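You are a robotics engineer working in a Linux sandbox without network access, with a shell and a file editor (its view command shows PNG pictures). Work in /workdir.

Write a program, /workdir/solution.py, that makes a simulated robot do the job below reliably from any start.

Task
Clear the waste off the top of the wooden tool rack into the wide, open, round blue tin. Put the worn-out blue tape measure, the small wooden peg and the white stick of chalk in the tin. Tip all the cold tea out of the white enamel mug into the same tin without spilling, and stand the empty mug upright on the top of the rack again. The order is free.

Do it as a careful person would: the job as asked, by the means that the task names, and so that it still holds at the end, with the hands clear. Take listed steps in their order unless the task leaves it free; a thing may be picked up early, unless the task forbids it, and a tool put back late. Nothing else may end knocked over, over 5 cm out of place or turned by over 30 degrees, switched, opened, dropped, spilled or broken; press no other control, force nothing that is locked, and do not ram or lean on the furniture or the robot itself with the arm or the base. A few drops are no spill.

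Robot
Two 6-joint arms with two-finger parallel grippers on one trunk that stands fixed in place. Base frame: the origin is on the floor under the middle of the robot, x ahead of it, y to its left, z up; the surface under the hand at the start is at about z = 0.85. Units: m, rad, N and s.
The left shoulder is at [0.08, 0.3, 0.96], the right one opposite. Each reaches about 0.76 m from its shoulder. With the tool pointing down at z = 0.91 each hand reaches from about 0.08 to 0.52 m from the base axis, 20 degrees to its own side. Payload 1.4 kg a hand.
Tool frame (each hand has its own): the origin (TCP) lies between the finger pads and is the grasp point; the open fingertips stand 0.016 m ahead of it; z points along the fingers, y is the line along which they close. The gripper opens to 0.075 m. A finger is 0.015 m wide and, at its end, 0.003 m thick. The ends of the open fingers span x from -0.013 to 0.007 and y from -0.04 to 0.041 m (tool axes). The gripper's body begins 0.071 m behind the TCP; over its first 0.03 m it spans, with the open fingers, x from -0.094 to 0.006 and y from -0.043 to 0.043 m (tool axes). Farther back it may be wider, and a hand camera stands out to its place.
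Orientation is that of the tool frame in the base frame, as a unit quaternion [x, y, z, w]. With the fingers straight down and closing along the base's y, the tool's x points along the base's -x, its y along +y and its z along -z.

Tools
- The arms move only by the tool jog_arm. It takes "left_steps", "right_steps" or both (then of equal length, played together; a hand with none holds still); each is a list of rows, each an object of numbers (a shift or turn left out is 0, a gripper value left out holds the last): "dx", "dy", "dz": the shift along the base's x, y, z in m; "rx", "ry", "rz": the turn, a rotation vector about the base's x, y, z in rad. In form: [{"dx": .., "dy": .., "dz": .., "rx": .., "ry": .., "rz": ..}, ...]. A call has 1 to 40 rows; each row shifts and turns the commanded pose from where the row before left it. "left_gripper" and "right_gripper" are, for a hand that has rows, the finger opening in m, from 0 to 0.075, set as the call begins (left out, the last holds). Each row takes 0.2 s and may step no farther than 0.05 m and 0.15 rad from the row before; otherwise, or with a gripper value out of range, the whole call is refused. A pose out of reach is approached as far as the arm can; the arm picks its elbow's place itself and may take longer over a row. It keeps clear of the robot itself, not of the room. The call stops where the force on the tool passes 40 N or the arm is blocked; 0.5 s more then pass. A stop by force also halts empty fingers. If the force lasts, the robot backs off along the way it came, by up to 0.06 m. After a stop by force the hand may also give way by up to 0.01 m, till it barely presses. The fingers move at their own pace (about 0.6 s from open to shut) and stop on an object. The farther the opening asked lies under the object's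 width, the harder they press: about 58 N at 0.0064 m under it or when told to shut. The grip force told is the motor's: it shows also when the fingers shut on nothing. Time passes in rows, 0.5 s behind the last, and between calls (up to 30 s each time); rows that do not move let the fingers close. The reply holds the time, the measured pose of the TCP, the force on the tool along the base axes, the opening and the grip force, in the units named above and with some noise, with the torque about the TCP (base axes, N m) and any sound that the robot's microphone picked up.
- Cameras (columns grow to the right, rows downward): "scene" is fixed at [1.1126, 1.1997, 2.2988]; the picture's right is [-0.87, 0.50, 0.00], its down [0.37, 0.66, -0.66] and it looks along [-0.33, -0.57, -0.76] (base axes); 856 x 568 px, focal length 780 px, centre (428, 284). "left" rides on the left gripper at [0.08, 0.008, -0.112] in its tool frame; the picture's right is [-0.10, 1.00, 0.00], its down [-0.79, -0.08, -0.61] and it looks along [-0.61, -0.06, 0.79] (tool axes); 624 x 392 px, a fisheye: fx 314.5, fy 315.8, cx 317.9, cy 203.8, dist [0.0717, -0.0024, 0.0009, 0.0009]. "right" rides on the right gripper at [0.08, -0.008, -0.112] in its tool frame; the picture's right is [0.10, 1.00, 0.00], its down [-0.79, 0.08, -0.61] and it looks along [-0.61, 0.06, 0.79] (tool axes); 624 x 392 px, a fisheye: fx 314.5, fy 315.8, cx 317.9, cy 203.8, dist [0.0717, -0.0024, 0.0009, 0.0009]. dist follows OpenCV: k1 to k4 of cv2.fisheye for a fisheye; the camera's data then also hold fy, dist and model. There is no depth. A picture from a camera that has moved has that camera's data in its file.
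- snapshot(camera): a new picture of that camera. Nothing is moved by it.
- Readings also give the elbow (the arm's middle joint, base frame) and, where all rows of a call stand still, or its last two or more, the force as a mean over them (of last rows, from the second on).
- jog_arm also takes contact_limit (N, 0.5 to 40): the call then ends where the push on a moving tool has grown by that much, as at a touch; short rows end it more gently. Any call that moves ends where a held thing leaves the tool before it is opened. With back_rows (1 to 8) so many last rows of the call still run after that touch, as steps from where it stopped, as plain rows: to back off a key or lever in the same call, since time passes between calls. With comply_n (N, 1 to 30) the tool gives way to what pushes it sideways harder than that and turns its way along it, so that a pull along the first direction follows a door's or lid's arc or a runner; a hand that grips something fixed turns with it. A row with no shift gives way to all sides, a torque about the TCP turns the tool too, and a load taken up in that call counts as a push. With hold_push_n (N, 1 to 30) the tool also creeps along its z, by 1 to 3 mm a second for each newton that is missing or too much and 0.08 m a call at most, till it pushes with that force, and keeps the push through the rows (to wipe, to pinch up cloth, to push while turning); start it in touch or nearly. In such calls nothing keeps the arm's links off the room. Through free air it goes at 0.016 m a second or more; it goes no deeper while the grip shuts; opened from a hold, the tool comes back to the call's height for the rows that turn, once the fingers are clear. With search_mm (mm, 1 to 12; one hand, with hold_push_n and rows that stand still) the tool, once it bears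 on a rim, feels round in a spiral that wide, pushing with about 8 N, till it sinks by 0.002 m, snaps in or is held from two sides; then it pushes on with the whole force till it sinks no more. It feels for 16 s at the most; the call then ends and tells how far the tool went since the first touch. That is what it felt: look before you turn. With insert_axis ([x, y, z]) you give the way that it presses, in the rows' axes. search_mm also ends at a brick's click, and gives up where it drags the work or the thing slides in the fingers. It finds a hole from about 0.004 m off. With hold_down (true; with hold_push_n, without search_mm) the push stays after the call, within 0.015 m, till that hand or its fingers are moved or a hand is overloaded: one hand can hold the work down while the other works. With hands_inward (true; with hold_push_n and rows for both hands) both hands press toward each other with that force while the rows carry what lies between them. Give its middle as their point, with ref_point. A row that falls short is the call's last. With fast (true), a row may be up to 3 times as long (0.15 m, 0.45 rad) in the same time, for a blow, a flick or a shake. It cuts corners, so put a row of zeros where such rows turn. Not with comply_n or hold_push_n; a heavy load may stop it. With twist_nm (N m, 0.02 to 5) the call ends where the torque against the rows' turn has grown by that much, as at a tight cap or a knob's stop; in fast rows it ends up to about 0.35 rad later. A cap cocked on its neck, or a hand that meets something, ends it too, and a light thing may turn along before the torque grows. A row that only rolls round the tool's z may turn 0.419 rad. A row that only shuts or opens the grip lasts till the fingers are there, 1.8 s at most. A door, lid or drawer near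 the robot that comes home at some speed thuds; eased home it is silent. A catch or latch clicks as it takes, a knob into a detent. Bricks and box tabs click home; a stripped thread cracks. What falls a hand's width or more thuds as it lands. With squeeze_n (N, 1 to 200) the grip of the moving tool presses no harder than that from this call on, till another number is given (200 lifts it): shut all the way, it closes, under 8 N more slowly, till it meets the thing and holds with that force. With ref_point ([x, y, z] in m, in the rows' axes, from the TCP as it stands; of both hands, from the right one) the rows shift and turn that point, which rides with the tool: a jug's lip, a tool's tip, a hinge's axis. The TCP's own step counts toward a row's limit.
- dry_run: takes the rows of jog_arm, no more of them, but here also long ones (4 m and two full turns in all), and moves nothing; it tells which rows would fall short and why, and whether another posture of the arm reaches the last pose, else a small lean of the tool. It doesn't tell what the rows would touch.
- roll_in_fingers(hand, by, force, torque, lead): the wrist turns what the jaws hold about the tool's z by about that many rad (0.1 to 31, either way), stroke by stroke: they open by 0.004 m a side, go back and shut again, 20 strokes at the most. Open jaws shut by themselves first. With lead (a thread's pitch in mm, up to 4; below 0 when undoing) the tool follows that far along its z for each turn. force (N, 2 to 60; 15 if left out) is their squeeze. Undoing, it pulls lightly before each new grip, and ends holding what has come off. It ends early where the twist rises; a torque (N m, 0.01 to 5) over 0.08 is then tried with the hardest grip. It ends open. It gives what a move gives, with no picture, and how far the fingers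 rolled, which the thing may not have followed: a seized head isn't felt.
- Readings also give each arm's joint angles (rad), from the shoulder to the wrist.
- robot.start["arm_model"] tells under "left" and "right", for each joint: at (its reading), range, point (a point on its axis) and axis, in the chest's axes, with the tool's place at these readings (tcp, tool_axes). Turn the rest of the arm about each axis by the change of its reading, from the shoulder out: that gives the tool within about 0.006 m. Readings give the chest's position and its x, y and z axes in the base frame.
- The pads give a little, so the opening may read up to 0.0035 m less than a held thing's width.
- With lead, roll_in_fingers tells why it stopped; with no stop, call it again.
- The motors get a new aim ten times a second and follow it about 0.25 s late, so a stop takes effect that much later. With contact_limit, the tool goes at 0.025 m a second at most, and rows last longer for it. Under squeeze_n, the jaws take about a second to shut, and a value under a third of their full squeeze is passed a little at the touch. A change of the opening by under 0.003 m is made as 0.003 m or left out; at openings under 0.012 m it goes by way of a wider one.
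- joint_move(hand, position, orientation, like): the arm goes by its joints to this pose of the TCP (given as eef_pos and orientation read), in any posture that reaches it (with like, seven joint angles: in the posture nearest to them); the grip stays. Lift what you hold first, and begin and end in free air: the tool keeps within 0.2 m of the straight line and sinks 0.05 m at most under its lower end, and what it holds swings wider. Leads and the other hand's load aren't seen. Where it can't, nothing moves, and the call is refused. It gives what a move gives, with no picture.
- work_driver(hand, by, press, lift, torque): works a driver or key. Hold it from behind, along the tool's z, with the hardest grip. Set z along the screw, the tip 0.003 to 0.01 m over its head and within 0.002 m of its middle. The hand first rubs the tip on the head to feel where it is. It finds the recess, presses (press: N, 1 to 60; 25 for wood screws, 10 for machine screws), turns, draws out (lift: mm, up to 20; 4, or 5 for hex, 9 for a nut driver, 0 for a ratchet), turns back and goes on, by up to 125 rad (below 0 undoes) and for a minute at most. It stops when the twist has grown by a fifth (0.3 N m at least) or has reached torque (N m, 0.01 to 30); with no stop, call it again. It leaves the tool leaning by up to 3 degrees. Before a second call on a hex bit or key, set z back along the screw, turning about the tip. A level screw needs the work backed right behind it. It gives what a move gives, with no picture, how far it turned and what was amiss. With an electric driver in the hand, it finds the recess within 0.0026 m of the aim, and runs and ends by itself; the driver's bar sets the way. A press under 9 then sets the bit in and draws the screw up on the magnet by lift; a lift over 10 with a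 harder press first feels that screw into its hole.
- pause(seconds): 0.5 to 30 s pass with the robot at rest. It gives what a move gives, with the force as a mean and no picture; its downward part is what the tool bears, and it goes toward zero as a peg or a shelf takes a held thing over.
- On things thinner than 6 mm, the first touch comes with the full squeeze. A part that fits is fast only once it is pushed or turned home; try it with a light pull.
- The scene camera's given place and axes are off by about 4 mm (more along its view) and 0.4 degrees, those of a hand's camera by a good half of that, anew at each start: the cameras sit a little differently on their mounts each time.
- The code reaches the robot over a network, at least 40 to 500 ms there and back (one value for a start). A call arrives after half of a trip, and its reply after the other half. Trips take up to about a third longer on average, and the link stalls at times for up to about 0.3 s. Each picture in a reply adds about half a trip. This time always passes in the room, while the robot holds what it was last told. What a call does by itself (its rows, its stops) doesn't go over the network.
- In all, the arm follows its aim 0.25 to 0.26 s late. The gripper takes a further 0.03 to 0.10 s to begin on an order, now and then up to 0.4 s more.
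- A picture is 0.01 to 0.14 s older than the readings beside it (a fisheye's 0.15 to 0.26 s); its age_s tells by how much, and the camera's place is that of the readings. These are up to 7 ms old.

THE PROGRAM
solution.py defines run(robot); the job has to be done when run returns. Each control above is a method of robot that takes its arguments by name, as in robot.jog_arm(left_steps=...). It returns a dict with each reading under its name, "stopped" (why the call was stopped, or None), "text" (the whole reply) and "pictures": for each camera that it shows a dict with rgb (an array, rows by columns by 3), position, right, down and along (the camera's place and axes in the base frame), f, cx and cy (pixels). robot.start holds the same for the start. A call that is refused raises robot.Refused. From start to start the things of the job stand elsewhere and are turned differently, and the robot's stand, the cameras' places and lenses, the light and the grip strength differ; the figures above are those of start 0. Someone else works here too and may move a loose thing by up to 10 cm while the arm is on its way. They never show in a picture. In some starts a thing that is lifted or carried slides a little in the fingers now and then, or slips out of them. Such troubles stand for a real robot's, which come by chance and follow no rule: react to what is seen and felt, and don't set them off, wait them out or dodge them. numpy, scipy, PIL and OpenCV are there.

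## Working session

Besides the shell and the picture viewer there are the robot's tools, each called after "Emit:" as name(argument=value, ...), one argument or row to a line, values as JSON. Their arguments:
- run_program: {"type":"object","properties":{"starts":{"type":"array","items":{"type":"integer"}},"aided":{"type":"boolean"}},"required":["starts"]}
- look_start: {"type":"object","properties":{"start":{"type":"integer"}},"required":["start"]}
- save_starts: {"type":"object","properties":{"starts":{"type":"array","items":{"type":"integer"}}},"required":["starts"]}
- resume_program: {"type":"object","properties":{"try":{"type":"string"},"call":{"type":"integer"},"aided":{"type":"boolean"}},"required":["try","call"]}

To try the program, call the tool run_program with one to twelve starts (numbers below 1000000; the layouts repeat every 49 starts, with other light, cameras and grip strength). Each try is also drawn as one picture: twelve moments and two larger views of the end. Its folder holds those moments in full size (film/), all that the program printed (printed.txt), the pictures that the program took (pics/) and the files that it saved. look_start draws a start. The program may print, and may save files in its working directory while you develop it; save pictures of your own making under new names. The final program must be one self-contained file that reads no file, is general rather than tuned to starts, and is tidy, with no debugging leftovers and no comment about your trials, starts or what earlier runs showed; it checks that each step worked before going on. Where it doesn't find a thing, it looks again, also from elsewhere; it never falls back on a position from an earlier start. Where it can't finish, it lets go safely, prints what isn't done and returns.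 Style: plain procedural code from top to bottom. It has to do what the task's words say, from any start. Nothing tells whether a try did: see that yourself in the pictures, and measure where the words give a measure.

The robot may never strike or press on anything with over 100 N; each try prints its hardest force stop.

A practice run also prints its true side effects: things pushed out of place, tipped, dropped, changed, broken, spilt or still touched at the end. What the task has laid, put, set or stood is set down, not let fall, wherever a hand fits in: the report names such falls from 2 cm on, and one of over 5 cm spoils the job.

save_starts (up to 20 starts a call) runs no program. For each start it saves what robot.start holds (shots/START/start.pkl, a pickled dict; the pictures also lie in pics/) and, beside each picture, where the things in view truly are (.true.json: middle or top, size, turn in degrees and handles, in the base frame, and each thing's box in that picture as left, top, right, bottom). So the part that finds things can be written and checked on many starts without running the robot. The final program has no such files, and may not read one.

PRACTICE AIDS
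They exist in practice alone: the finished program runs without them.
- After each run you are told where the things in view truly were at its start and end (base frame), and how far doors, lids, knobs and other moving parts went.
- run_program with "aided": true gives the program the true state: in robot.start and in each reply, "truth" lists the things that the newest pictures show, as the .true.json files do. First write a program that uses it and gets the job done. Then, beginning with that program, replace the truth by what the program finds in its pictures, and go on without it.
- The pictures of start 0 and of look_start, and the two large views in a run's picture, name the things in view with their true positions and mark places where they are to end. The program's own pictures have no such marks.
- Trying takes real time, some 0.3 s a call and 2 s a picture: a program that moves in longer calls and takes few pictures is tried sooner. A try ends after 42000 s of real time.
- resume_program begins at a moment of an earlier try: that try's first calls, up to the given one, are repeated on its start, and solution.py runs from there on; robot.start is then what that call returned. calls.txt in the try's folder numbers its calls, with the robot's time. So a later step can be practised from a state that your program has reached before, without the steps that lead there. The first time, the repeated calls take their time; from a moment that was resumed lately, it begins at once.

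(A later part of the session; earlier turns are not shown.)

```bash
cd /workdir; mkdir -p src; python3 - <<'E'
import pickle
L=pickle.load(open('runs/004_start0/log.pkl','rb'))
print([list(r) for r in L if r['pictures'] and len(r['pictures'])==1][0])
E
cat > src/a_head.py <<'E'
"""Clear the rack: chalk, peg and tape measure go into the tin, and the tea is tipped in after them.

The scene camera's view of the rack top is the frame of reference. Each arm is calibrated against it
by the wood grain that its hand camera sees. Every move is planned against a model of the hand and of
what stands on the rack, and every step is checked before the next one begins.
"""
import cv2
import numpy as np
from scipy import ndimage
from scipy.optimize import least_squares
from scipy.spatial.transform import Rotation

rad = np.radians
UP = np.array([0.0, 0.0, 1.0])
TOP = 0.85  # height of the rack top
HANDS = ("left", "right")
SIDE = {"left": 1.0, "right": -1.0}
rng = np.random.default_rng(0)

# All that the program knows at the moment; filled in by run().
now = {}


def unit(v):
    return v / (np.linalg.norm(v, axis=-1, keepdims=True) + 1e-12)


def wrap(angle):
    return (angle + np.pi) % (2 * np.pi) - np.pi


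def turn(axis, angle):
    """Rotation matrices about the x (0), y (1) or z (2) axis."""
    angle = np.asarray(angle, float)
    i, j = (axis + 1) % 3, (axis + 2) % 3
    R = np.zeros(angle.shape + (3, 3))
    R[..., axis, axis] = 1
    R[..., i, i] = R[..., j, j] = np.cos(angle)
    R[..., j, i] = np.sin(angle)
    R[..., i, j] = -np.sin(angle)
    return R


def flip(R):
    return np.swapaxes(R, -1, -2)


def apply(R, v):
    return np.einsum("...ij,...j->...i", R, v)


def placed(points, p, R):
    """Points of a body in the outer frame, for one pose of the body or for many."""
    return points @ flip(R) + np.asarray(p)[..., None, :]


def combinations(*values):
    return [v.ravel() for v in np.meshgrid(*values, indexing="ij")]


def ramp(x, zero, one):
    return np.clip((x - zero) / (one - zero), 0, 1)


E
cat > src/b_arm.py <<'E'
# ---------------------------------------------------------------- the arms

BASE = {hand: np.array([0.06, 0.3 * SIDE[hand], 0.96]) for hand in HANDS}
SHOULDER, UPPER_ARM, FOREARM, WRIST = 0.02, 0.264, np.array([0.245, 0.0, 0.06]), 0.074
WRIST_TO_TCP = np.array([0.044, 0.0, 0.1663])
LEVEL_TOOL = np.array([[0.0, 0, 1], [0, 1, 0], [-1, 0, 0]])
LOW = np.array([-2.5, -1.536, -1.536, -1.536, -1.536, -2.06])
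HIGH = np.array([2.5, 2.06, 1.483, 1.536, 1.536, 2.06])


def tool_axes(heading, tilt, roll=0.0):
    """The tool leaning from straight down towards a heading, then rolled about its own z."""
    return turn(2, heading) @ turn(1, np.pi / 2 - tilt) @ turn(0, roll) @ LEVEL_TOOL


def chain(hand, q):
    """Nominal TCP and tool axes at joint angles q, and the places of elbow, wrist and yaw motor."""
    R1 = turn(2, q[..., 0])
    R2 = R1 @ turn(1, q[..., 1])
    R3 = R2 @ turn(1, q[..., 2])
    R4 = R3 @ turn(1, q[..., 3])
    R = R4 @ turn(2, q[..., 4]) @ turn(0, q[..., 5]) @ LEVEL_TOOL
    elbow = BASE[hand] + SHOULDER * R1[..., 0] + UPPER_ARM * R2[..., 2]
    wrist = elbow + R3 @ FOREARM
    centre = wrist + WRIST * R4[..., 0]
    return centre + R @ WRIST_TO_TCP, R, elbow, wrist, centre + 0.055 * R4[..., 2]


def forward(hand, q, error=None):
    """True TCP and tool axes at joint readings q; error holds six joint offsets and a shift."""
    error = now["error"][hand] if error is None else error
    p, R = chain(hand, q + error[..., :6])[:2]
    return p + error[..., 6:], R


def inverse(hand, p, R):
    """Joint readings for a true pose, and how much room they leave (1 is ample, under 0 is too little)."""
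    error = now["error"][hand]
    c = p - error[6:] - R @ WRIST_TO_TCP - BASE[hand]
    q1 = np.arctan2(c[..., 1], c[..., 0])
    M = turn(2, -q1) @ R @ LEVEL_TOOL.T
    pitch = np.arctan2(-M[..., 2, 0], M[..., 0, 0])
    q5 = np.arcsin(np.clip(M[..., 1, 0], -1, 1))
    q6 = np.arctan2(-M[..., 1, 2], M[..., 1, 1])
    x = np.hypot(c[..., 0], c[..., 1]) - SHOULDER - WRIST * np.cos(pitch)
    z = c[..., 2] + WRIST * np.sin(pitch)
    span, fore = np.hypot(x, z), np.linalg.norm(FOREARM)
    q2 = np.arctan2(x, z) - np.arccos(np.clip((UPPER_ARM**2 + span**2 - fore**2) / (2 * UPPER_ARM * span), -1, 1))
    bend = np.arccos(np.clip((span**2 - UPPER_ARM**2 - fore**2) / (2 * UPPER_ARM * fore), -1, 1))
    q3 = bend - np.arctan2(FOREARM[0], FOREARM[2])
    q = np.stack([q1, q2, q3, pitch - q2 - q3, q5, q6], -1) - error[:6]
    to_limit = np.minimum(q - LOW, HIGH - q).min(-1)
    return q, np.minimum((to_limit - 0.03) / 0.12, (UPPER_ARM + fore - span - 0.003) / 0.015)


def joints(hand):
    j, s = now["reading"][hand + "_joint angles"], SIDE[hand]
    return np.array([-s * j[0], j[1], j[3] - np.pi / 2, j[4], s * (j[5] - np.pi / 2), -s * j[6]])


def hand_pose(hand):
    return forward(hand, joints(hand))


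def width(hand):
    return now["reading"][hand + "_width"]


def jog(hand, rows, **options):
    """One call of jog_arm. Returns why it was stopped, or None."""
    reading = now["reading"] = now["robot"].jog_arm(**{hand + "_steps": rows}, **options)
    why = reading["stopped"] or ("out of reach" if "out of reach" in reading["text"] else None)
    if why:
        now["command"][hand] = joints(hand)
    return why


def drive(hand, path, step=0.035, swing=0.11, **options):
    """Command a path of joint angles, eased in and out, in rows of at most step m and swing rad."""
    knots = np.vstack([now["command"][hand], path])
    fine = np.vstack([np.linspace(a, b, 12, endpoint=False) for a, b in zip(knots, knots[1:])] + [knots[-1]])
    p, R = chain(hand, fine)[:2]
    turns = Rotation.from_matrix(R[1:] @ flip(R[:-1])).magnitude()
    effort = np.maximum(np.linalg.norm(np.diff(p, axis=0), axis=1) / step, turns / swing)
    effort = np.r_[0, np.cumsum(np.maximum(effort, np.abs(np.diff(fine, axis=0)).max(1) / 0.2) + 1e-9)]
    count = int(np.ceil(effort[-1])) + (2 if effort[-1] > 1.5 else 0)
    pace = np.minimum(1, (np.minimum(np.arange(count), np.arange(count)[::-1]) + 1) / 3)
    marks = np.r_[0, np.cumsum(pace)] / pace.sum() * effort[-1]
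    q = np.stack([np.interp(marks, effort, column) for column in fine.T], -1)
    p, R = chain(hand, q)[:2]
    steps = np.c_[np.diff(p, axis=0), Rotation.from_matrix(R[1:] @ flip(R[:-1])).as_rotvec()]
    rows = [dict(zip(("dx", "dy", "dz", "rx", "ry", "rz"), map(float, s))) for s in steps]
    for first in range(0, count, 40):
        why = jog(hand, rows[first:first + 40], **options)
        if why:
            return why
        now["command"][hand] = q[min(first + 40, count)]
    return None


def set_fingers(hand, opening, **options):
    return jog(hand, [{}] * 3, **{hand + "_gripper": float(opening)}, **options)


def posture(hand, bearing, reach, height, tilt, roll=0.0):
    """Joint angles for a pose given in degrees and as for the left arm; the right arm mirrors it."""
    bearing = rad(bearing) * SIDE[hand]
    p = BASE[hand] * [1, 1, 0] + [reach * np.cos(bearing), reach * np.sin(bearing), height]
    return inverse(hand, p, tool_axes(bearing, rad(tilt), rad(roll) * SIDE[hand]))[0]


E
cat > dev/survey_tail.py <<'E'
import pickle
PARK=(50,.24,1.04,15)
SURVEY=[(-5,.33,1.09,18),(-40,.40,1.10,22),(-30,.52,1.07,28,-70),(-5,.50,1.07,25,70)]
def run(robot):
    now.update(robot=robot,reading=robot.start,error={h:np.zeros(9) for h in HANDS})
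    now['command']={h:joints(h) for h in HANDS}
    out=[]
    for h in HANDS:
        p,R=hand_pose(h)
        print(drive(h,[inverse(h,p+UP*z,R)[0] for z in(.04,.08,.11)]+[posture(h,*PARK)]),end=' ')
    for h in HANDS:
        for s in SURVEY:
            why=drive(h,[posture(h,*s)],**{h+'_gripper':0.0})
            if why: print(why)
            r=robot.snapshot(camera=h); out.append((h,joints(h),r['pictures'][h]))
        drive(h,[posture(h,*PARK)])
    out.append(('scene',None,robot.snapshot(camera='scene')['pictures']['scene']))
    pickle.dump(out,open('log.pkl','wb'))
E
cat src/a_head.py src/b_arm.py dev/survey_tail.py > solution.py; python3 - <<'E'
import sys; sys.path.insert(0,'/workdir')
from solution import *
now['error']={h:np.zeros(9) for h in HANDS}
for s in [PARK]+SURVEY:
    q=posture('left',*s); print(np.degrees(q).round(),inverse('left',*forward('left',q))[1].round(2),forward('left',q)[0].round(3))
E
```

```text
['stopped', 'text', 'taken', 'truth', 'pictures']
[ 50. -10.   9.  76.   0.  -0.] 1.53 [0.214 0.484 1.04 ]
[ -5.  11. -24.  85.   0.  -0.] 0.2 [0.389 0.271 1.09 ]
[-40.  29. -50.  90.   0.   0.] -0.54 [0.366 0.043 1.1  ]
[-25.  51. -76.  88.  -2. -65.] -0.2 [0.508 0.041 1.068]
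[-10.  50. -76.  92.   2.  65.] -0.78 [0.558 0.256 1.07 ]
```

Emit:
run_program(
  starts=[2,5,19,21,27,37,39,48],
)

```text
start 2: the program ran to its end; ended at 44 s after 21 calls; force stops 0; side effects: none; picture: runs/008_start2/film.png
truly, at the start (base frame, m): tape measure middle [0.663, -0.338, 0.883], turned 21.0 degrees; biscuit tin middle [0.609, -0.165, 0.892], turned 67.0 degrees; chalk stick middle [0.507, 0.091, 0.856], turned -125.0 degrees; beech peg middle [0.647, 0.085, 0.859], turned -110.0 degrees; enamel mug middle [0.799, 0.169, 0.89], turned 32.0 degrees; tool rack top top [0.7, -0.2, 0.85], turned -90.0 degrees; wood stain tin middle [0.718, -0.49, 0.912], turned -90.0 degrees; wood screw box middle [0.53, -0.15, 0.525], turned -91.0 degrees; crane pendant in button middle [0.514, -0.69, 0.909], slid to -0.0 (shut 0.0, open 0.004); wood stain tin middle [0.82, 0.37, 0.912], turned -60.0 degrees; crane pendant out button middle [0.566, -0.69, 0.909], slid to -0.0 (shut 0.0, open 0.004)
truly, at the end (base frame, m): tape measure middle [0.663, -0.338, 0.883], turned 21.0 degrees; biscuit tin middle [0.609, -0.165, 0.892], turned 67.0 degrees; chalk stick middle [0.507, 0.091, 0.856], turned -125.0 degrees; beech peg middle [0.647, 0.085, 0.859], turned -110.0 degrees; enamel mug middle [0.799, 0.169, 0.89], turned 32.0 degrees; tool rack top top [0.7, -0.2, 0.85], turned -90.0 degrees; crane pendant in button middle [0.514, -0.69, 0.909], slid to -0.0 (shut 0.0, open 0.004); crane pendant out button middle [0.566, -0.69, 0.909], slid to -0.0 (shut 0.0, open 0.004)
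truly, parts that move: crane pendant in button slides from 0 (shut) to 4 (open) mm: -0 at the start, -0 to -0 on the way, -0 at the end; crane pendant out button slides from 0 (shut) to 4 (open) mm: -0 at the start, -0 to -0 on the way, -0 at the end
None None out of reach

start 5: the program ran to its end; ended at 51 s after 21 calls; force stops 0; side effects: none; picture: runs/008_start5/film.png
truly, at the start (base frame, m): tape measure middle [0.434, -0.442, 0.883], turned 34.0 degrees; biscuit tin middle [0.554, -0.114, 0.892], turned 98.0 degrees; chalk stick middle [0.475, 0.073, 0.856], turned -20.0 degrees; beech peg middle [0.42, 0.4, 0.859], turned -67.0 degrees; enamel mug middle [0.595, 0.11, 0.89], turned 64.0 degrees; tool rack top top [0.65, -0.15, 0.85], turned -90.0 degrees; crane pendant in button middle [0.464, -0.64, 0.909], slid to -0.0 (shut 0.0, open 0.004); crane pendant out button middle [0.516, -0.64, 0.909], slid to -0.0 (shut 0.0, open 0.004); crane pendant middle [0.55, -0.64, 0.875], turned -90.0 degrees; crane pendant down button middle [0.568, -0.64, 0.909], slid to -0.0 (shut 0.0, open 0.004); wood stain tin middle [0.566, -0.44, 0.912], turned -90.0 degrees; crane pendant up button middle [0.62, -0.64, 0.909], slid to -0.0 (shut 0.0, open 0.004); crane pendant stop switch middle [0.682, -0.64, 0.915], turned to 0.0 degrees (shut 0.0, open 90.0); wood stain tin middle [0.77, 0.42, 0.912], turned -60.0 degrees
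truly, at the end (base frame, m): tape measure middle [0.434, -0.442, 0.883], turned 34.0 degrees; biscuit tin middle [0.554, -0.114, 0.892], turned 98.0 degrees; chalk stick middle [0.475, 0.073, 0.856], turned -20.0 degrees; beech peg middle [0.42, 0.4, 0.859], turned -67.0 degrees; enamel mug middle [0.595, 0.11, 0.89], turned 64.0 degrees; tool rack top top [0.65, -0.15, 0.85], turned -90.0 degrees; crane pendant in button middle [0.464, -0.64, 0.909], slid to -0.0 (shut 0.0, open 0.004); crane pendant out button middle [0.516, -0.64, 0.909], slid to -0.0 (shut 0.0, open 0.004); wood stain tin middle [0.566, -0.44, 0.912], turned -90.0 degrees; crane pendant down button middle [0.568, -0.64, 0.909], slid to -0.0 (shut 0.0, open 0.004); crane pendant middle [0.55, -0.64, 0.875], turned -90.0 degrees
truly, parts that move: crane pendant in button slides from 0 (shut) to 4 (open) mm: -0 at the start, -0 to -0 on the way, -0 at the end; crane pendant out button slides from 0 (shut) to 4 (open) mm: -0 at the start, -0 to -0 on the way, -0 at the end; crane pendant down button slides from 0 (shut) to 4 (open) mm: -0 at the start, -0 to -0 on the way, -0 at the end; crane pendant up button slides from 0 (shut) to 4 (open) mm: -0 at the start, -0 to -0 on the way, -0 at the end; crane pendant stop switch turns from 0 (shut) to 90 (open) degrees: 0 at the start, 0 to 0 on the way, 0 at the end
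None None

start 19: the program ran to its end; ended at 49 s after 21 calls; force stops 0; side effects: none; picture: runs/008_start19/film.png
truly, at the start (base frame, m): tape measure middle [0.492, -0.182, 0.883], turned -86.0 degrees; biscuit tin middle [0.59, -0.003, 0.892], turned -175.0 degrees; chalk stick middle [0.449, 0.265, 0.856], turned -4.0 degrees; beech peg middle [0.514, 0.423, 0.859], turned 27.0 degrees; enamel mug middle [0.731, 0.307, 0.89], turned -101.0 degrees; tool rack top top [0.65, -0.1, 0.85], turned -90.0 degrees; wood stain tin middle [0.62, -0.337, 0.912], turned -90.0 degrees; crane pendant in button middle [0.464, -0.59, 0.909], slid to -0.0 (shut 0.0, open 0.004); crane pendant out button middle [0.516, -0.59, 0.909], slid to -0.0 (shut 0.0, open 0.004); crane pendant middle [0.55, -0.59, 0.875], turned -90.0 degrees; crane pendant down button middle [0.568, -0.59, 0.909], slid to -0.0 (shut 0.0, open 0.004); crane pendant up button middle [0.62, -0.59, 0.909], slid to -0.0 (shut 0.0, open 0.004); crane pendant stop switch middle [0.682, -0.59, 0.915], turned to 0.0 degrees (shut 0.0, open 90.0); wood stain tin middle [0.77, 0.47, 0.912], turned -60.0 degrees; wood screw box middle [0.5, 0.25, 0.455], turned -83.0 degrees; wood screw box middle [0.48, -0.05, 0.525], turned -91.0 degrees
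truly, at the end (base frame, m): tape measure middle [0.492, -0.182, 0.883], turned -86.0 degrees; biscuit tin middle [0.59, -0.003, 0.892], turned -175.0 degrees; chalk stick middle [0.449, 0.265, 0.856], turned -4.0 degrees; beech peg middle [0.514, 0.423, 0.859], turned 27.0 degrees; enamel mug middle [0.731, 0.307, 0.89], turned -101.0 degrees; tool rack top top [0.65, -0.1, 0.85], turned -90.0 degrees; crane pendant in button middle [0.464, -0.59, 0.909], slid to -0.0 (shut 0.0, open 0.004); crane pendant out button middle [0.516, -0.59, 0.909], slid to -0.0 (shut 0.0, open 0.004); crane pendant down button middle [0.568, -0.59, 0.909], slid to -0.0 (shut 0.0, open 0.004); crane pendant middle [0.55, -0.59, 0.875], turned -90.0 degrees; crane pendant up button middle [0.62, -0.59, 0.909], slid to -0.0 (shut 0.0, open 0.004); wood stain tin middle [0.62, -0.337, 0.912], turned -90.0 degrees
truly, parts that move: crane pendant in button slides from 0 (shut) to 4 (open) mm: -0 at the start, -0 to -0 on the way, -0 at the end; crane pendant out button slides from 0 (shut) to 4 (open) mm: -0 at the start, -0 to -0 on the way, -0 at the end; crane pendant down button slides from 0 (shut) to 4 (open) mm: -0 at the start, -0 to -0 on the way, -0 at the end; crane pendant up button slides from 0 (shut) to 4 (open) mm: -0 at the start, -0 to -0 on the way, -0 at the end; crane pendant stop switch turns from 0 (shut) to 90 (open) degrees: 0 at the start, 0 to 0 on the way, 0 at the end
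None None out of reach

start 21: the program ran to its end; ended at 40 s after 21 calls; force stops 0; side effects: none; picture: runs/008_start21/film.png
truly, at the start (base frame, m): tape measure middle [0.41, -0.366, 0.883], turned -91.0 degrees; biscuit tin middle [0.597, -0.174, 0.892], turned -32.0 degrees; chalk stick middle [0.463, 0.078, 0.856], turned 150.0 degrees; beech peg middle [0.436, 0.298, 0.859], turned 66.0 degrees; enamel mug middle [0.56, 0.219, 0.89], turned 95.0 degrees; tool rack top top [0.65, -0.2, 0.85], turned -90.0 degrees; crane pendant in button middle [0.464, -0.69, 0.909], slid to -0.0 (shut 0.0, open 0.004); crane pendant out button middle [0.516, -0.69, 0.909], slid to -0.0 (shut 0.0, open 0.004); wood stain tin middle [0.557, -0.49, 0.912], turned -90.0 degrees; crane pendant middle [0.55, -0.69, 0.875], turned -90.0 degrees; crane pendant down button middle [0.568, -0.69, 0.909], slid to -0.0 (shut 0.0, open 0.004); crane pendant up button middle [0.62, -0.69, 0.909], slid to -0.0 (shut 0.0, open 0.004); wood stain tin middle [0.77, 0.37, 0.912], turned -60.0 degrees; crane pendant stop switch middle [0.682, -0.69, 0.915], turned to 0.0 degrees (shut 0.0, open 90.0)
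truly, at the end (base frame, m): tape measure middle [0.41, -0.366, 0.883], turned -91.0 degrees; biscuit tin middle [0.597, -0.174, 0.892], turned -32.0 degrees; chalk stick middle [0.463, 0.078, 0.856], turned 150.0 degrees; beech peg middle [0.436, 0.298, 0.859], turned 66.0 degrees; enamel mug middle [0.56, 0.219, 0.89], turned 95.0 degrees; tool rack top top [0.65, -0.2, 0.85], turned -90.0 degrees; crane pendant in button middle [0.464, -0.69, 0.909], slid to -0.0 (shut 0.0, open 0.004); wood stain tin middle [0.557, -0.49, 0.912], turned -90.0 degrees; crane pendant out button middle [0.516, -0.69, 0.909], slid to -0.0 (shut 0.0, open 0.004); crane pendant down button middle [0.568, -0.69, 0.909], slid to -0.0 (shut 0.0, open 0.004); crane pendant middle [0.55, -0.69, 0.875], turned -90.0 degrees
truly, parts that move: crane pendant in button slides from 0 (shut) to 4 (open) mm: -0 at the start, -0 to -0 on the way, -0 at the end; crane pendant out button slides from 0 (shut) to 4 (open) mm: -0 at the start, -0 to -0 on the way, -0 at the end; crane pendant down button slides from 0 (shut) to 4 (open) mm: -0 at the start, -0 to -0 on the way, -0 at the end; crane pendant up button slides from 0 (shut) to 4 (open) mm: -0 at the start, -0 to -0 on the way, -0 at the end; crane pendant stop switch turns from 0 (shut) to 90 (open) degrees: 0 at the start, 0 to 0 on the way, 0 at the end
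None None out of reach
out of reach

start 27: the program ran to its end; ended at 41 s after 21 calls; force stops 0; side effects: none; picture: runs/008_start27/film.png
truly, at the start (base frame, m): tape measure middle [0.554, -0.353, 0.883], turned -149.0 degrees; biscuit tin middle [0.562, -0.163, 0.892], turned -111.0 degrees; chalk stick middle [0.435, 0.133, 0.856], turned 111.0 degrees; beech peg middle [0.5, 0.209, 0.859], turned -50.0 degrees; enamel mug middle [0.609, 0.071, 0.89], turned -84.0 degrees; tool rack top top [0.6, -0.1, 0.85], turned -90.0 degrees; crane pendant in button middle [0.414, -0.59, 0.909], slid to -0.0 (shut 0.0, open 0.004); crane pendant out button middle [0.466, -0.59, 0.909], slid to -0.0 (shut 0.0, open 0.004); crane pendant middle [0.5, -0.59, 0.875], turned -90.0 degrees; crane pendant down button middle [0.518, -0.59, 0.909], slid to -0.0 (shut 0.0, open 0.004); wood stain tin middle [0.57, -0.466, 0.912], turned -90.0 degrees; crane pendant up button middle [0.57, -0.59, 0.909], slid to -0.0 (shut 0.0, open 0.004); wood stain tin middle [0.72, 0.47, 0.912], turned -60.0 degrees; crane pendant stop switch middle [0.632, -0.59, 0.915], turned to 0.0 degrees (shut 0.0, open 90.0); wood screw box middle [0.45, 0.25, 0.455], turned -83.0 degrees; sealant cartridge middle [0.83, 0.35, 0.992], turned -125.0 degrees
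truly, at the end (base frame, m): tape measure middle [0.554, -0.353, 0.883], turned -149.0 degrees; biscuit tin middle [0.562, -0.163, 0.892], turned -111.0 degrees; chalk stick middle [0.435, 0.133, 0.856], turned 111.0 degrees; beech peg middle [0.5, 0.209, 0.859], turned -50.0 degrees; enamel mug middle [0.609, 0.071, 0.89], turned -84.0 degrees; tool rack top top [0.6, -0.1, 0.85], turned -90.0 degrees; crane pendant in button middle [0.414, -0.59, 0.909], slid to -0.0 (shut 0.0, open 0.004); crane pendant out button middle [0.466, -0.59, 0.909], slid to -0.0 (shut 0.0, open 0.004); crane pendant down button middle [0.518, -0.59, 0.909], slid to -0.0 (shut 0.0, open 0.004); crane pendant middle [0.5, -0.59, 0.875], turned -90.0 degrees; wood stain tin middle [0.57, -0.466, 0.912], turned -90.0 degrees; crane pendant up button middle [0.57, -0.59, 0.909], slid to -0.0 (shut 0.0, open 0.004); crane pendant stop switch middle [0.632, -0.59, 0.915], turned to 0.0 degrees (shut 0.0, open 90.0)
truly, parts that move: crane pendant in button slides from 0 (shut) to 4 (open) mm: -0 at the start, -0 to -0 on the way, -0 at the end; crane pendant out button slides from 0 (shut) to 4 (open) mm: -0 at the start, -0 to -0 on the way, -0 at the end; crane pendant down button slides from 0 (shut) to 4 (open) mm: -0 at the start, -0 to -0 on the way, -0 at the end; crane pendant up button slides from 0 (shut) to 4 (open) mm: -0 at the start, -0 to -0 on the way, -0 at the end; crane pendant stop switch turns from 0 (shut) to 90 (open) degrees: 0 at the start, 0 to 0 on the way, 0 at the end
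None None out of reach
out of reach
out of reach

start 37: the program ran to its end; ended at 49 s after 21 calls; force stops 0; side effects: none; picture: runs/008_start37/film.png
truly, at the start (base frame, m): tape measure middle [0.509, -0.47, 0.883], turned -133.0 degrees; biscuit tin middle [0.508, -0.212, 0.892], turned -119.0 degrees; chalk stick middle [0.471, 0.093, 0.856], turned -6.0 degrees; beech peg middle [0.515, 0.173, 0.859], turned 46.0 degrees; enamel mug middle [0.683, 0.197, 0.89], turned -4.0 degrees; tool rack top top [0.65, -0.2, 0.85], turned -90.0 degrees; crane pendant in button middle [0.464, -0.69, 0.909], slid to -0.0 (shut 0.0, open 0.004); crane pendant out button middle [0.516, -0.69, 0.909], slid to -0.0 (shut 0.0, open 0.004); crane pendant middle [0.55, -0.69, 0.875], turned -90.0 degrees; crane pendant down button middle [0.568, -0.69, 0.909], slid to -0.0 (shut 0.0, open 0.004); wood stain tin middle [0.62, -0.536, 0.912], turned -90.0 degrees; crane pendant up button middle [0.62, -0.69, 0.909], slid to -0.0 (shut 0.0, open 0.004); wood stain tin middle [0.77, 0.37, 0.912], turned -60.0 degrees; crane pendant stop switch middle [0.682, -0.69, 0.915], turned to 0.0 degrees (shut 0.0, open 90.0)
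truly, at the end (base frame, m): tape measure middle [0.509, -0.47, 0.883], turned -133.0 degrees; biscuit tin middle [0.508, -0.212, 0.892], turned -119.0 degrees; chalk stick middle [0.471, 0.093, 0.856], turned -6.0 degrees; beech peg middle [0.515, 0.173, 0.859], turned 46.0 degrees; enamel mug middle [0.683, 0.197, 0.89], turned -4.0 degrees; tool rack top top [0.65, -0.2, 0.85], turned -90.0 degrees; crane pendant in button middle [0.464, -0.69, 0.909], slid to -0.0 (shut 0.0, open 0.004); crane pendant out button middle [0.516, -0.69, 0.909], slid to -0.0 (shut 0.0, open 0.004); crane pendant down button middle [0.568, -0.69, 0.909], slid to -0.0 (shut 0.0, open 0.004); wood stain tin middle [0.62, -0.536, 0.912], turned -90.0 degrees; crane pendant middle [0.55, -0.69, 0.875], turned -90.0 degrees
truly, parts that move: crane pendant in button slides from 0 (shut) to 4 (open) mm: -0 at the start, -0 to -0 on the way, -0 at the end; crane pendant out button slides from 0 (shut) to 4 (open) mm: -0 at the start, -0 to -0 on the way, -0 at the end; crane pendant down button slides from 0 (shut) to 4 (open) mm: -0 at the start, -0 to -0 on the way, -0 at the end; crane pendant up button slides from 0 (shut) to 4 (open) mm: -0 at the start, -0 to -0 on the way, -0 at the end; crane pendant stop switch turns from 0 (shut) to 90 (open) degrees: 0 at the start, 0 to 0 on the way, 0 at the end
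None None out of reach
out of reach

start 39: the program ran to its end; ended at 47 s after 21 calls; force stops 0; side effects: none; picture: runs/008_start39/film.png
truly, at the start (base frame, m): tape measure middle [0.512, -0.5, 0.883], turned -77.0 degrees; biscuit tin middle [0.573, -0.216, 0.892], turned -84.0 degrees; chalk stick middle [0.408, -0.031, 0.856], turned -31.0 degrees; beech peg middle [0.464, 0.204, 0.859], turned -98.0 degrees; enamel mug middle [0.678, 0.02, 0.89], turned 109.0 degrees; tool rack top top [0.65, -0.2, 0.85], turned -90.0 degrees; crane pendant in button middle [0.464, -0.69, 0.909], slid to -0.0 (shut 0.0, open 0.004); crane pendant out button middle [0.516, -0.69, 0.909], slid to -0.0 (shut 0.0, open 0.004); crane pendant middle [0.55, -0.69, 0.875], turned -90.0 degrees; crane pendant down button middle [0.568, -0.69, 0.909], slid to -0.0 (shut 0.0, open 0.004); wood stain tin middle [0.62, -0.571, 0.912], turned -90.0 degrees; crane pendant up button middle [0.62, -0.69, 0.909], slid to -0.0 (shut 0.0, open 0.004); wood stain tin middle [0.77, 0.37, 0.912], turned -60.0 degrees; crane pendant stop switch middle [0.682, -0.69, 0.915], turned to 0.0 degrees (shut 0.0, open 90.0)
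truly, at the end (base frame, m): tape measure middle [0.512, -0.5, 0.883], turned -77.0 degrees; biscuit tin middle [0.573, -0.216, 0.892], turned -84.0 degrees; chalk stick middle [0.408, -0.031, 0.856], turned -31.0 degrees; beech peg middle [0.464, 0.204, 0.859], turned -98.0 degrees; enamel mug middle [0.678, 0.02, 0.89], turned 109.0 degrees; tool rack top top [0.65, -0.2, 0.85], turned -90.0 degrees; crane pendant in button middle [0.464, -0.69, 0.909], slid to -0.0 (shut 0.0, open 0.004); crane pendant out button middle [0.516, -0.69, 0.909], slid to -0.0 (shut 0.0, open 0.004); crane pendant down button middle [0.568, -0.69, 0.909], slid to -0.0 (shut 0.0, open 0.004); wood stain tin middle [0.62, -0.571, 0.912], turned -90.0 degrees; crane pendant middle [0.55, -0.69, 0.875], turned -90.0 degrees
truly, parts that move: crane pendant in button slides from 0 (shut) to 4 (open) mm: -0 at the start, -0 to -0 on the way, -0 at the end; crane pendant out button slides from 0 (shut) to 4 (open) mm: -0 at the start, -0 to -0 on the way, -0 at the end; crane pendant down button slides from 0 (shut) to 4 (open) mm: -0 at the start, -0 to -0 on the way, -0 at the end; crane pendant up button slides from 0 (shut) to 4 (open) mm: -0 at the start, -0 to -0 on the way, -0 at the end; crane pendant stop switch turns from 0 (shut) to 90 (open) degrees: 0 at the start, 0 to 0 on the way, 0 at the end
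None None out of reach

start 48: the program ran to its end; ended at 45 s after 21 calls; force stops 0; side effects: none; picture: runs/008_start48/film.png
truly, at the start (base frame, m): tape measure middle [0.468, -0.259, 0.883], turned -175.0 degrees; biscuit tin middle [0.449, -0.087, 0.892], turned 1.0 degrees; chalk stick middle [0.44, 0.058, 0.856], turned -156.0 degrees; beech peg middle [0.492, 0.288, 0.859], turned -59.0 degrees; enamel mug middle [0.624, 0.13, 0.89], turned -129.0 degrees; tool rack top top [0.6, -0.2, 0.85], turned -90.0 degrees; wood stain tin middle [0.539, -0.49, 0.912], turned -90.0 degrees; wood stain tin middle [0.72, 0.37, 0.912], turned -60.0 degrees; crane pendant in button middle [0.414, -0.69, 0.909], slid to -0.0 (shut 0.0, open 0.004); wood screw box middle [0.43, -0.15, 0.525], turned -91.0 degrees; crane pendant out button middle [0.466, -0.69, 0.909], slid to -0.0 (shut 0.0, open 0.004); sealant cartridge middle [0.83, 0.25, 0.992], turned -125.0 degrees; glue cartridge middle [0.82, 0.41, 0.992], turned -78.0 degrees; crane pendant middle [0.5, -0.69, 0.875], turned -90.0 degrees; crane pendant down button middle [0.518, -0.69, 0.909], slid to -0.0 (shut 0.0, open 0.004); spirit level middle [0.73, -0.15, 0.876], turned 88.0 degrees
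truly, at the end (base frame, m): tape measure middle [0.468, -0.259, 0.883], turned -175.0 degrees; biscuit tin middle [0.449, -0.087, 0.892], turned 1.0 degrees; chalk stick middle [0.44, 0.058, 0.856], turned -156.0 degrees; beech peg middle [0.492, 0.288, 0.859], turned -59.0 degrees; enamel mug middle [0.624, 0.13, 0.89], turned -129.0 degrees; tool rack top top [0.6, -0.2, 0.85], turned -90.0 degrees; crane pendant in button middle [0.414, -0.69, 0.909], slid to -0.0 (shut 0.0, open 0.004); wood stain tin middle [0.539, -0.49, 0.912], turned -90.0 degrees; crane pendant out button middle [0.466, -0.69, 0.909], slid to -0.0 (shut 0.0, open 0.004); crane pendant down button middle [0.518, -0.69, 0.909], slid to -0.0 (shut 0.0, open 0.004); crane pendant middle [0.5, -0.69, 0.875], turned -90.0 degrees; crane pendant up button middle [0.57, -0.69, 0.909], slid to -0.0 (shut 0.0, open 0.004)
truly, parts that move: crane pendant in button slides from 0 (shut) to 4 (open) mm: -0 at the start, -0 to -0 on the way, -0 at the end; crane pendant out button slides from 0 (shut) to 4 (open) mm: -0 at the start, -0 to -0 on the way, -0 at the end; crane pendant down button slides from 0 (shut) to 4 (open) mm: -0 at the start, -0 to -0 on the way, -0 at the end; crane pendant up button slides from 0 (shut) to 4 (open) mm: -0 at the start, -0 to -0 on the way, -0 at the end
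None None out of reach
out of reach
```

```bash
ls /workdir/runs
```

```text
004_start0
005_start1
005_start3
006_start3
007_start52
008_start19
008_start2
008_start21
008_start27
008_start37
008_start39
008_start48
008_start5
```

```bash
cd /workdir; ls; ls src dev runs; cat src/a_head.py; cat src/b_arm.py; cat dev/survey_tail.py
```

```text
dev
pics
runs
shots
solution.py
src
start0
dev:
cam.py
feas.py
fitq.py
kin.py
kin_lib.py
lay.py
ls.py
m1.png
m2.png
mkref.py
mont.py
probe2.py
probe3.py
probe4.py
ref.pkl
reg.py
reg2.py
runs
shots
survey_tail.py

runs:
004_start0
005_start1
005_start3
006_start3
007_start52
008_start19
008_start2
008_start21
008_start27
008_start37
008_start39
008_start48
008_start5

src:
a_head.py
b_arm.py
"""Clear the rack: chalk, peg and tape measure go into the tin, and the tea is tipped in after them.

The scene camera's view of the rack top is the frame of reference. Each arm is calibrated against it
by the wood grain that its hand camera sees. Every move is planned against a model of the hand and of
what stands on the rack, and every step is checked before the next one begins.
"""
import cv2
import numpy as np
from scipy import ndimage
from scipy.optimize import least_squares
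from scipy.spatial.transform import Rotation

rad = np.radians
UP = np.array([0.0, 0.0, 1.0])
TOP = 0.85  # height of the rack top
HANDS = ("left", "right")
SIDE = {"left": 1.0, "right": -1.0}
rng = np.random.default_rng(0)

# All that the program knows at the moment; filled in by run().
now = {}


def unit(v):
    return v / (np.linalg.norm(v, axis=-1, keepdims=True) + 1e-12)


def wrap(angle):
    return (angle + np.pi) % (2 * np.pi) - np.pi


def turn(axis, angle):
    """Rotation matrices about the x (0), y (1) or z (2) axis."""
    angle = np.asarray(angle, float)
    i, j = (axis + 1) % 3, (axis + 2) % 3
    R = np.zeros(angle.shape + (3, 3))
    R[..., axis, axis] = 1
    R[..., i, i] = R[..., j, j] = np.cos(angle)
    R[..., j, i] = np.sin(angle)
    R[..., i, j] = -np.sin(angle)
    return R


def flip(R):
    return np.swapaxes(R, -1, -2)


def apply(R, v):
    return np.einsum("...ij,...j->...i", R, v)


def placed(points, p, R):
    """Points of a body in the outer frame, for one pose of the body or for many."""
    return points @ flip(R) + np.asarray(p)[..., None, :]


def combinations(*values):
    return [v.ravel() for v in np.meshgrid(*values, indexing="ij")]


def ramp(x, zero, one):
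    return np.clip((x - zero) / (one - zero), 0, 1)


# ---------------------------------------------------------------- the arms

BASE = {hand: np.array([0.06, 0.3 * SIDE[hand], 0.96]) for hand in HANDS}
SHOULDER, UPPER_ARM, FOREARM, WRIST = 0.02, 0.264, np.array([0.245, 0.0, 0.06]), 0.074
WRIST_TO_TCP = np.array([0.044, 0.0, 0.1663])
LEVEL_TOOL = np.array([[0.0, 0, 1], [0, 1, 0], [-1, 0, 0]])
LOW = np.array([-2.5, -1.536, -1.536, -1.536, -1.536, -2.06])
HIGH = np.array([2.5, 2.06, 1.483, 1.536, 1.536, 2.06])


def tool_axes(heading, tilt, roll=0.0):
    """The tool leaning from straight down towards a heading, then rolled about its own z."""
    return turn(2, heading) @ turn(1, np.pi / 2 - tilt) @ turn(0, roll) @ LEVEL_TOOL


def chain(hand, q):
    """Nominal TCP and tool axes at joint angles q, and the places of elbow, wrist and yaw motor."""
    R1 = turn(2, q[..., 0])
    R2 = R1 @ turn(1, q[..., 1])
    R3 = R2 @ turn(1, q[..., 2])
    R4 = R3 @ turn(1, q[..., 3])
    R = R4 @ turn(2, q[..., 4]) @ turn(0, q[..., 5]) @ LEVEL_TOOL
    elbow = BASE[hand] + SHOULDER * R1[..., 0] + UPPER_ARM * R2[..., 2]
    wrist = elbow + R3 @ FOREARM
    centre = wrist + WRIST * R4[..., 0]
    return centre + R @ WRIST_TO_TCP, R, elbow, wrist, centre + 0.055 * R4[..., 2]


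def forward(hand, q, error=None):
    """True TCP and tool axes at joint readings q; error holds six joint offsets and a shift."""
    error = now["error"][hand] if error is None else error
    p, R = chain(hand, q + error[..., :6])[:2]
    return p + error[..., 6:], R


def inverse(hand, p, R):
    """Joint readings for a true pose, and how much room they leave (1 is ample, under 0 is too little)."""
    error = now["error"][hand]
    c = p - error[6:] - R @ WRIST_TO_TCP - BASE[hand]
    q1 = np.arctan2(c[..., 1], c[..., 0])
    M = turn(2, -q1) @ R @ LEVEL_TOOL.T
    pitch = np.arctan2(-M[..., 2, 0], M[..., 0, 0])
    q5 = np.arcsin(np.clip(M[..., 1, 0], -1, 1))
    q6 = np.arctan2(-M[..., 1, 2], M[..., 1, 1])
    x = np.hypot(c[..., 0], c[..., 1]) - SHOULDER - WRIST * np.cos(pitch)
    z = c[..., 2] + WRIST * np.sin(pitch)
    span, fore = np.hypot(x, z), np.linalg.norm(FOREARM)
    q2 = np.arctan2(x, z) - np.arccos(np.clip((UPPER_ARM**2 + span**2 - fore**2) / (2 * UPPER_ARM * span), -1, 1))
    bend = np.arccos(np.clip((span**2 - UPPER_ARM**2 - fore**2) / (2 * UPPER_ARM * fore), -1, 1))
    q3 = bend - np.arctan2(FOREARM[0], FOREARM[2])
    q = np.stack([q1, q2, q3, pitch - q2 - q3, q5, q6], -1) - error[:6]
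    to_limit = np.minimum(q - LOW, HIGH - q).min(-1)
    return q, np.minimum((to_limit - 0.03) / 0.12, (UPPER_ARM + fore - span - 0.003) / 0.015)


def joints(hand):
    j, s = now["reading"][hand + "_joint angles"], SIDE[hand]
    return np.array([-s * j[0], j[1], j[3] - np.pi / 2, j[4], s * (j[5] - np.pi / 2), -s * j[6]])


def hand_pose(hand):
    return forward(hand, joints(hand))


def width(hand):
    return now["reading"][hand + "_width"]


def jog(hand, rows, **options):
    """One call of jog_arm. Returns why it was stopped, or None."""
    reading = now["reading"] = now["robot"].jog_arm(**{hand + "_steps": rows}, **options)
    why = reading["stopped"] or ("out of reach" if "out of reach" in reading["text"] else None)
    if why:
        now["command"][hand] = joints(hand)
    return why


def drive(hand, path, step=0.035, swing=0.11, **options):
    """Command a path of joint angles, eased in and out, in rows of at most step m and swing rad."""
    knots = np.vstack([now["command"][hand], path])
    fine = np.vstack([np.linspace(a, b, 12, endpoint=False) for a, b in zip(knots, knots[1:])] + [knots[-1]])
    p, R = chain(hand, fine)[:2]
    turns = Rotation.from_matrix(R[1:] @ flip(R[:-1])).magnitude()
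    effort = np.maximum(np.linalg.norm(np.diff(p, axis=0), axis=1) / step, turns / swing)
    effort = np.r_[0, np.cumsum(np.maximum(effort, np.abs(np.diff(fine, axis=0)).max(1) / 0.2) + 1e-9)]
    count = int(np.ceil(effort[-1])) + (2 if effort[-1] > 1.5 else 0)
    pace = np.minimum(1, (np.minimum(np.arange(count), np.arange(count)[::-1]) + 1) / 3)
    marks = np.r_[0, np.cumsum(pace)] / pace.sum() * effort[-1]
    q = np.stack([np.interp(marks, effort, column) for column in fine.T], -1)
    p, R = chain(hand, q)[:2]
    steps = np.c_[np.diff(p, axis=0), Rotation.from_matrix(R[1:] @ flip(R[:-1])).as_rotvec()]
    rows = [dict(zip(("dx", "dy", "dz", "rx", "ry", "rz"), map(float, s))) for s in steps]
    for first in range(0, count, 40):
        why = jog(hand, rows[first:first + 40], **options)
        if why:
            return why
        now["command"][hand] = q[min(first + 40, count)]
    return None


def set_fingers(hand, opening, **options):
    return jog(hand, [{}] * 3, **{hand + "_gripper": float(opening)}, **options)


def posture(hand, bearing, reach, height, tilt, roll=0.0):
    """Joint angles for a pose given in degrees and as for the left arm; the right arm mirrors it."""
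    bearing = rad(bearing) * SIDE[hand]
    p = BASE[hand] * [1, 1, 0] + [reach * np.cos(bearing), reach * np.sin(bearing), height]
    return inverse(hand, p, tool_axes(bearing, rad(tilt), rad(roll) * SIDE[hand]))[0]


import pickle
PARK=(50,.24,1.04,15)
SURVEY=[(-5,.33,1.09,18),(-40,.40,1.10,22),(-30,.52,1.07,28,-70),(-5,.50,1.07,25,70)]
def run(robot):
    now.update(robot=robot,reading=robot.start,error={h:np.zeros(9) for h in HANDS})
    now['command']={h:joints(h) for h in HANDS}
    out=[]
    for h in HANDS:
        p,R=hand_pose(h)
        print(drive(h,[inverse(h,p+UP*z,R)[0] for z in(.04,.08,.11)]+[posture(h,*PARK)]),end=' ')
    for h in HANDS:
        for s in SURVEY:
            why=drive(h,[posture(h,*s)],**{h+'_gripper':0.0})
            if why: print(why)
            r=robot.snapshot(camera=h); out.append((h,joints(h),r['pictures'][h]))
        drive(h,[posture(h,*PARK)])
    out.append(('scene',None,robot.snapshot(camera='scene')['pictures']['scene']))
    pickle.dump(out,open('log.pkl','wb'))
```

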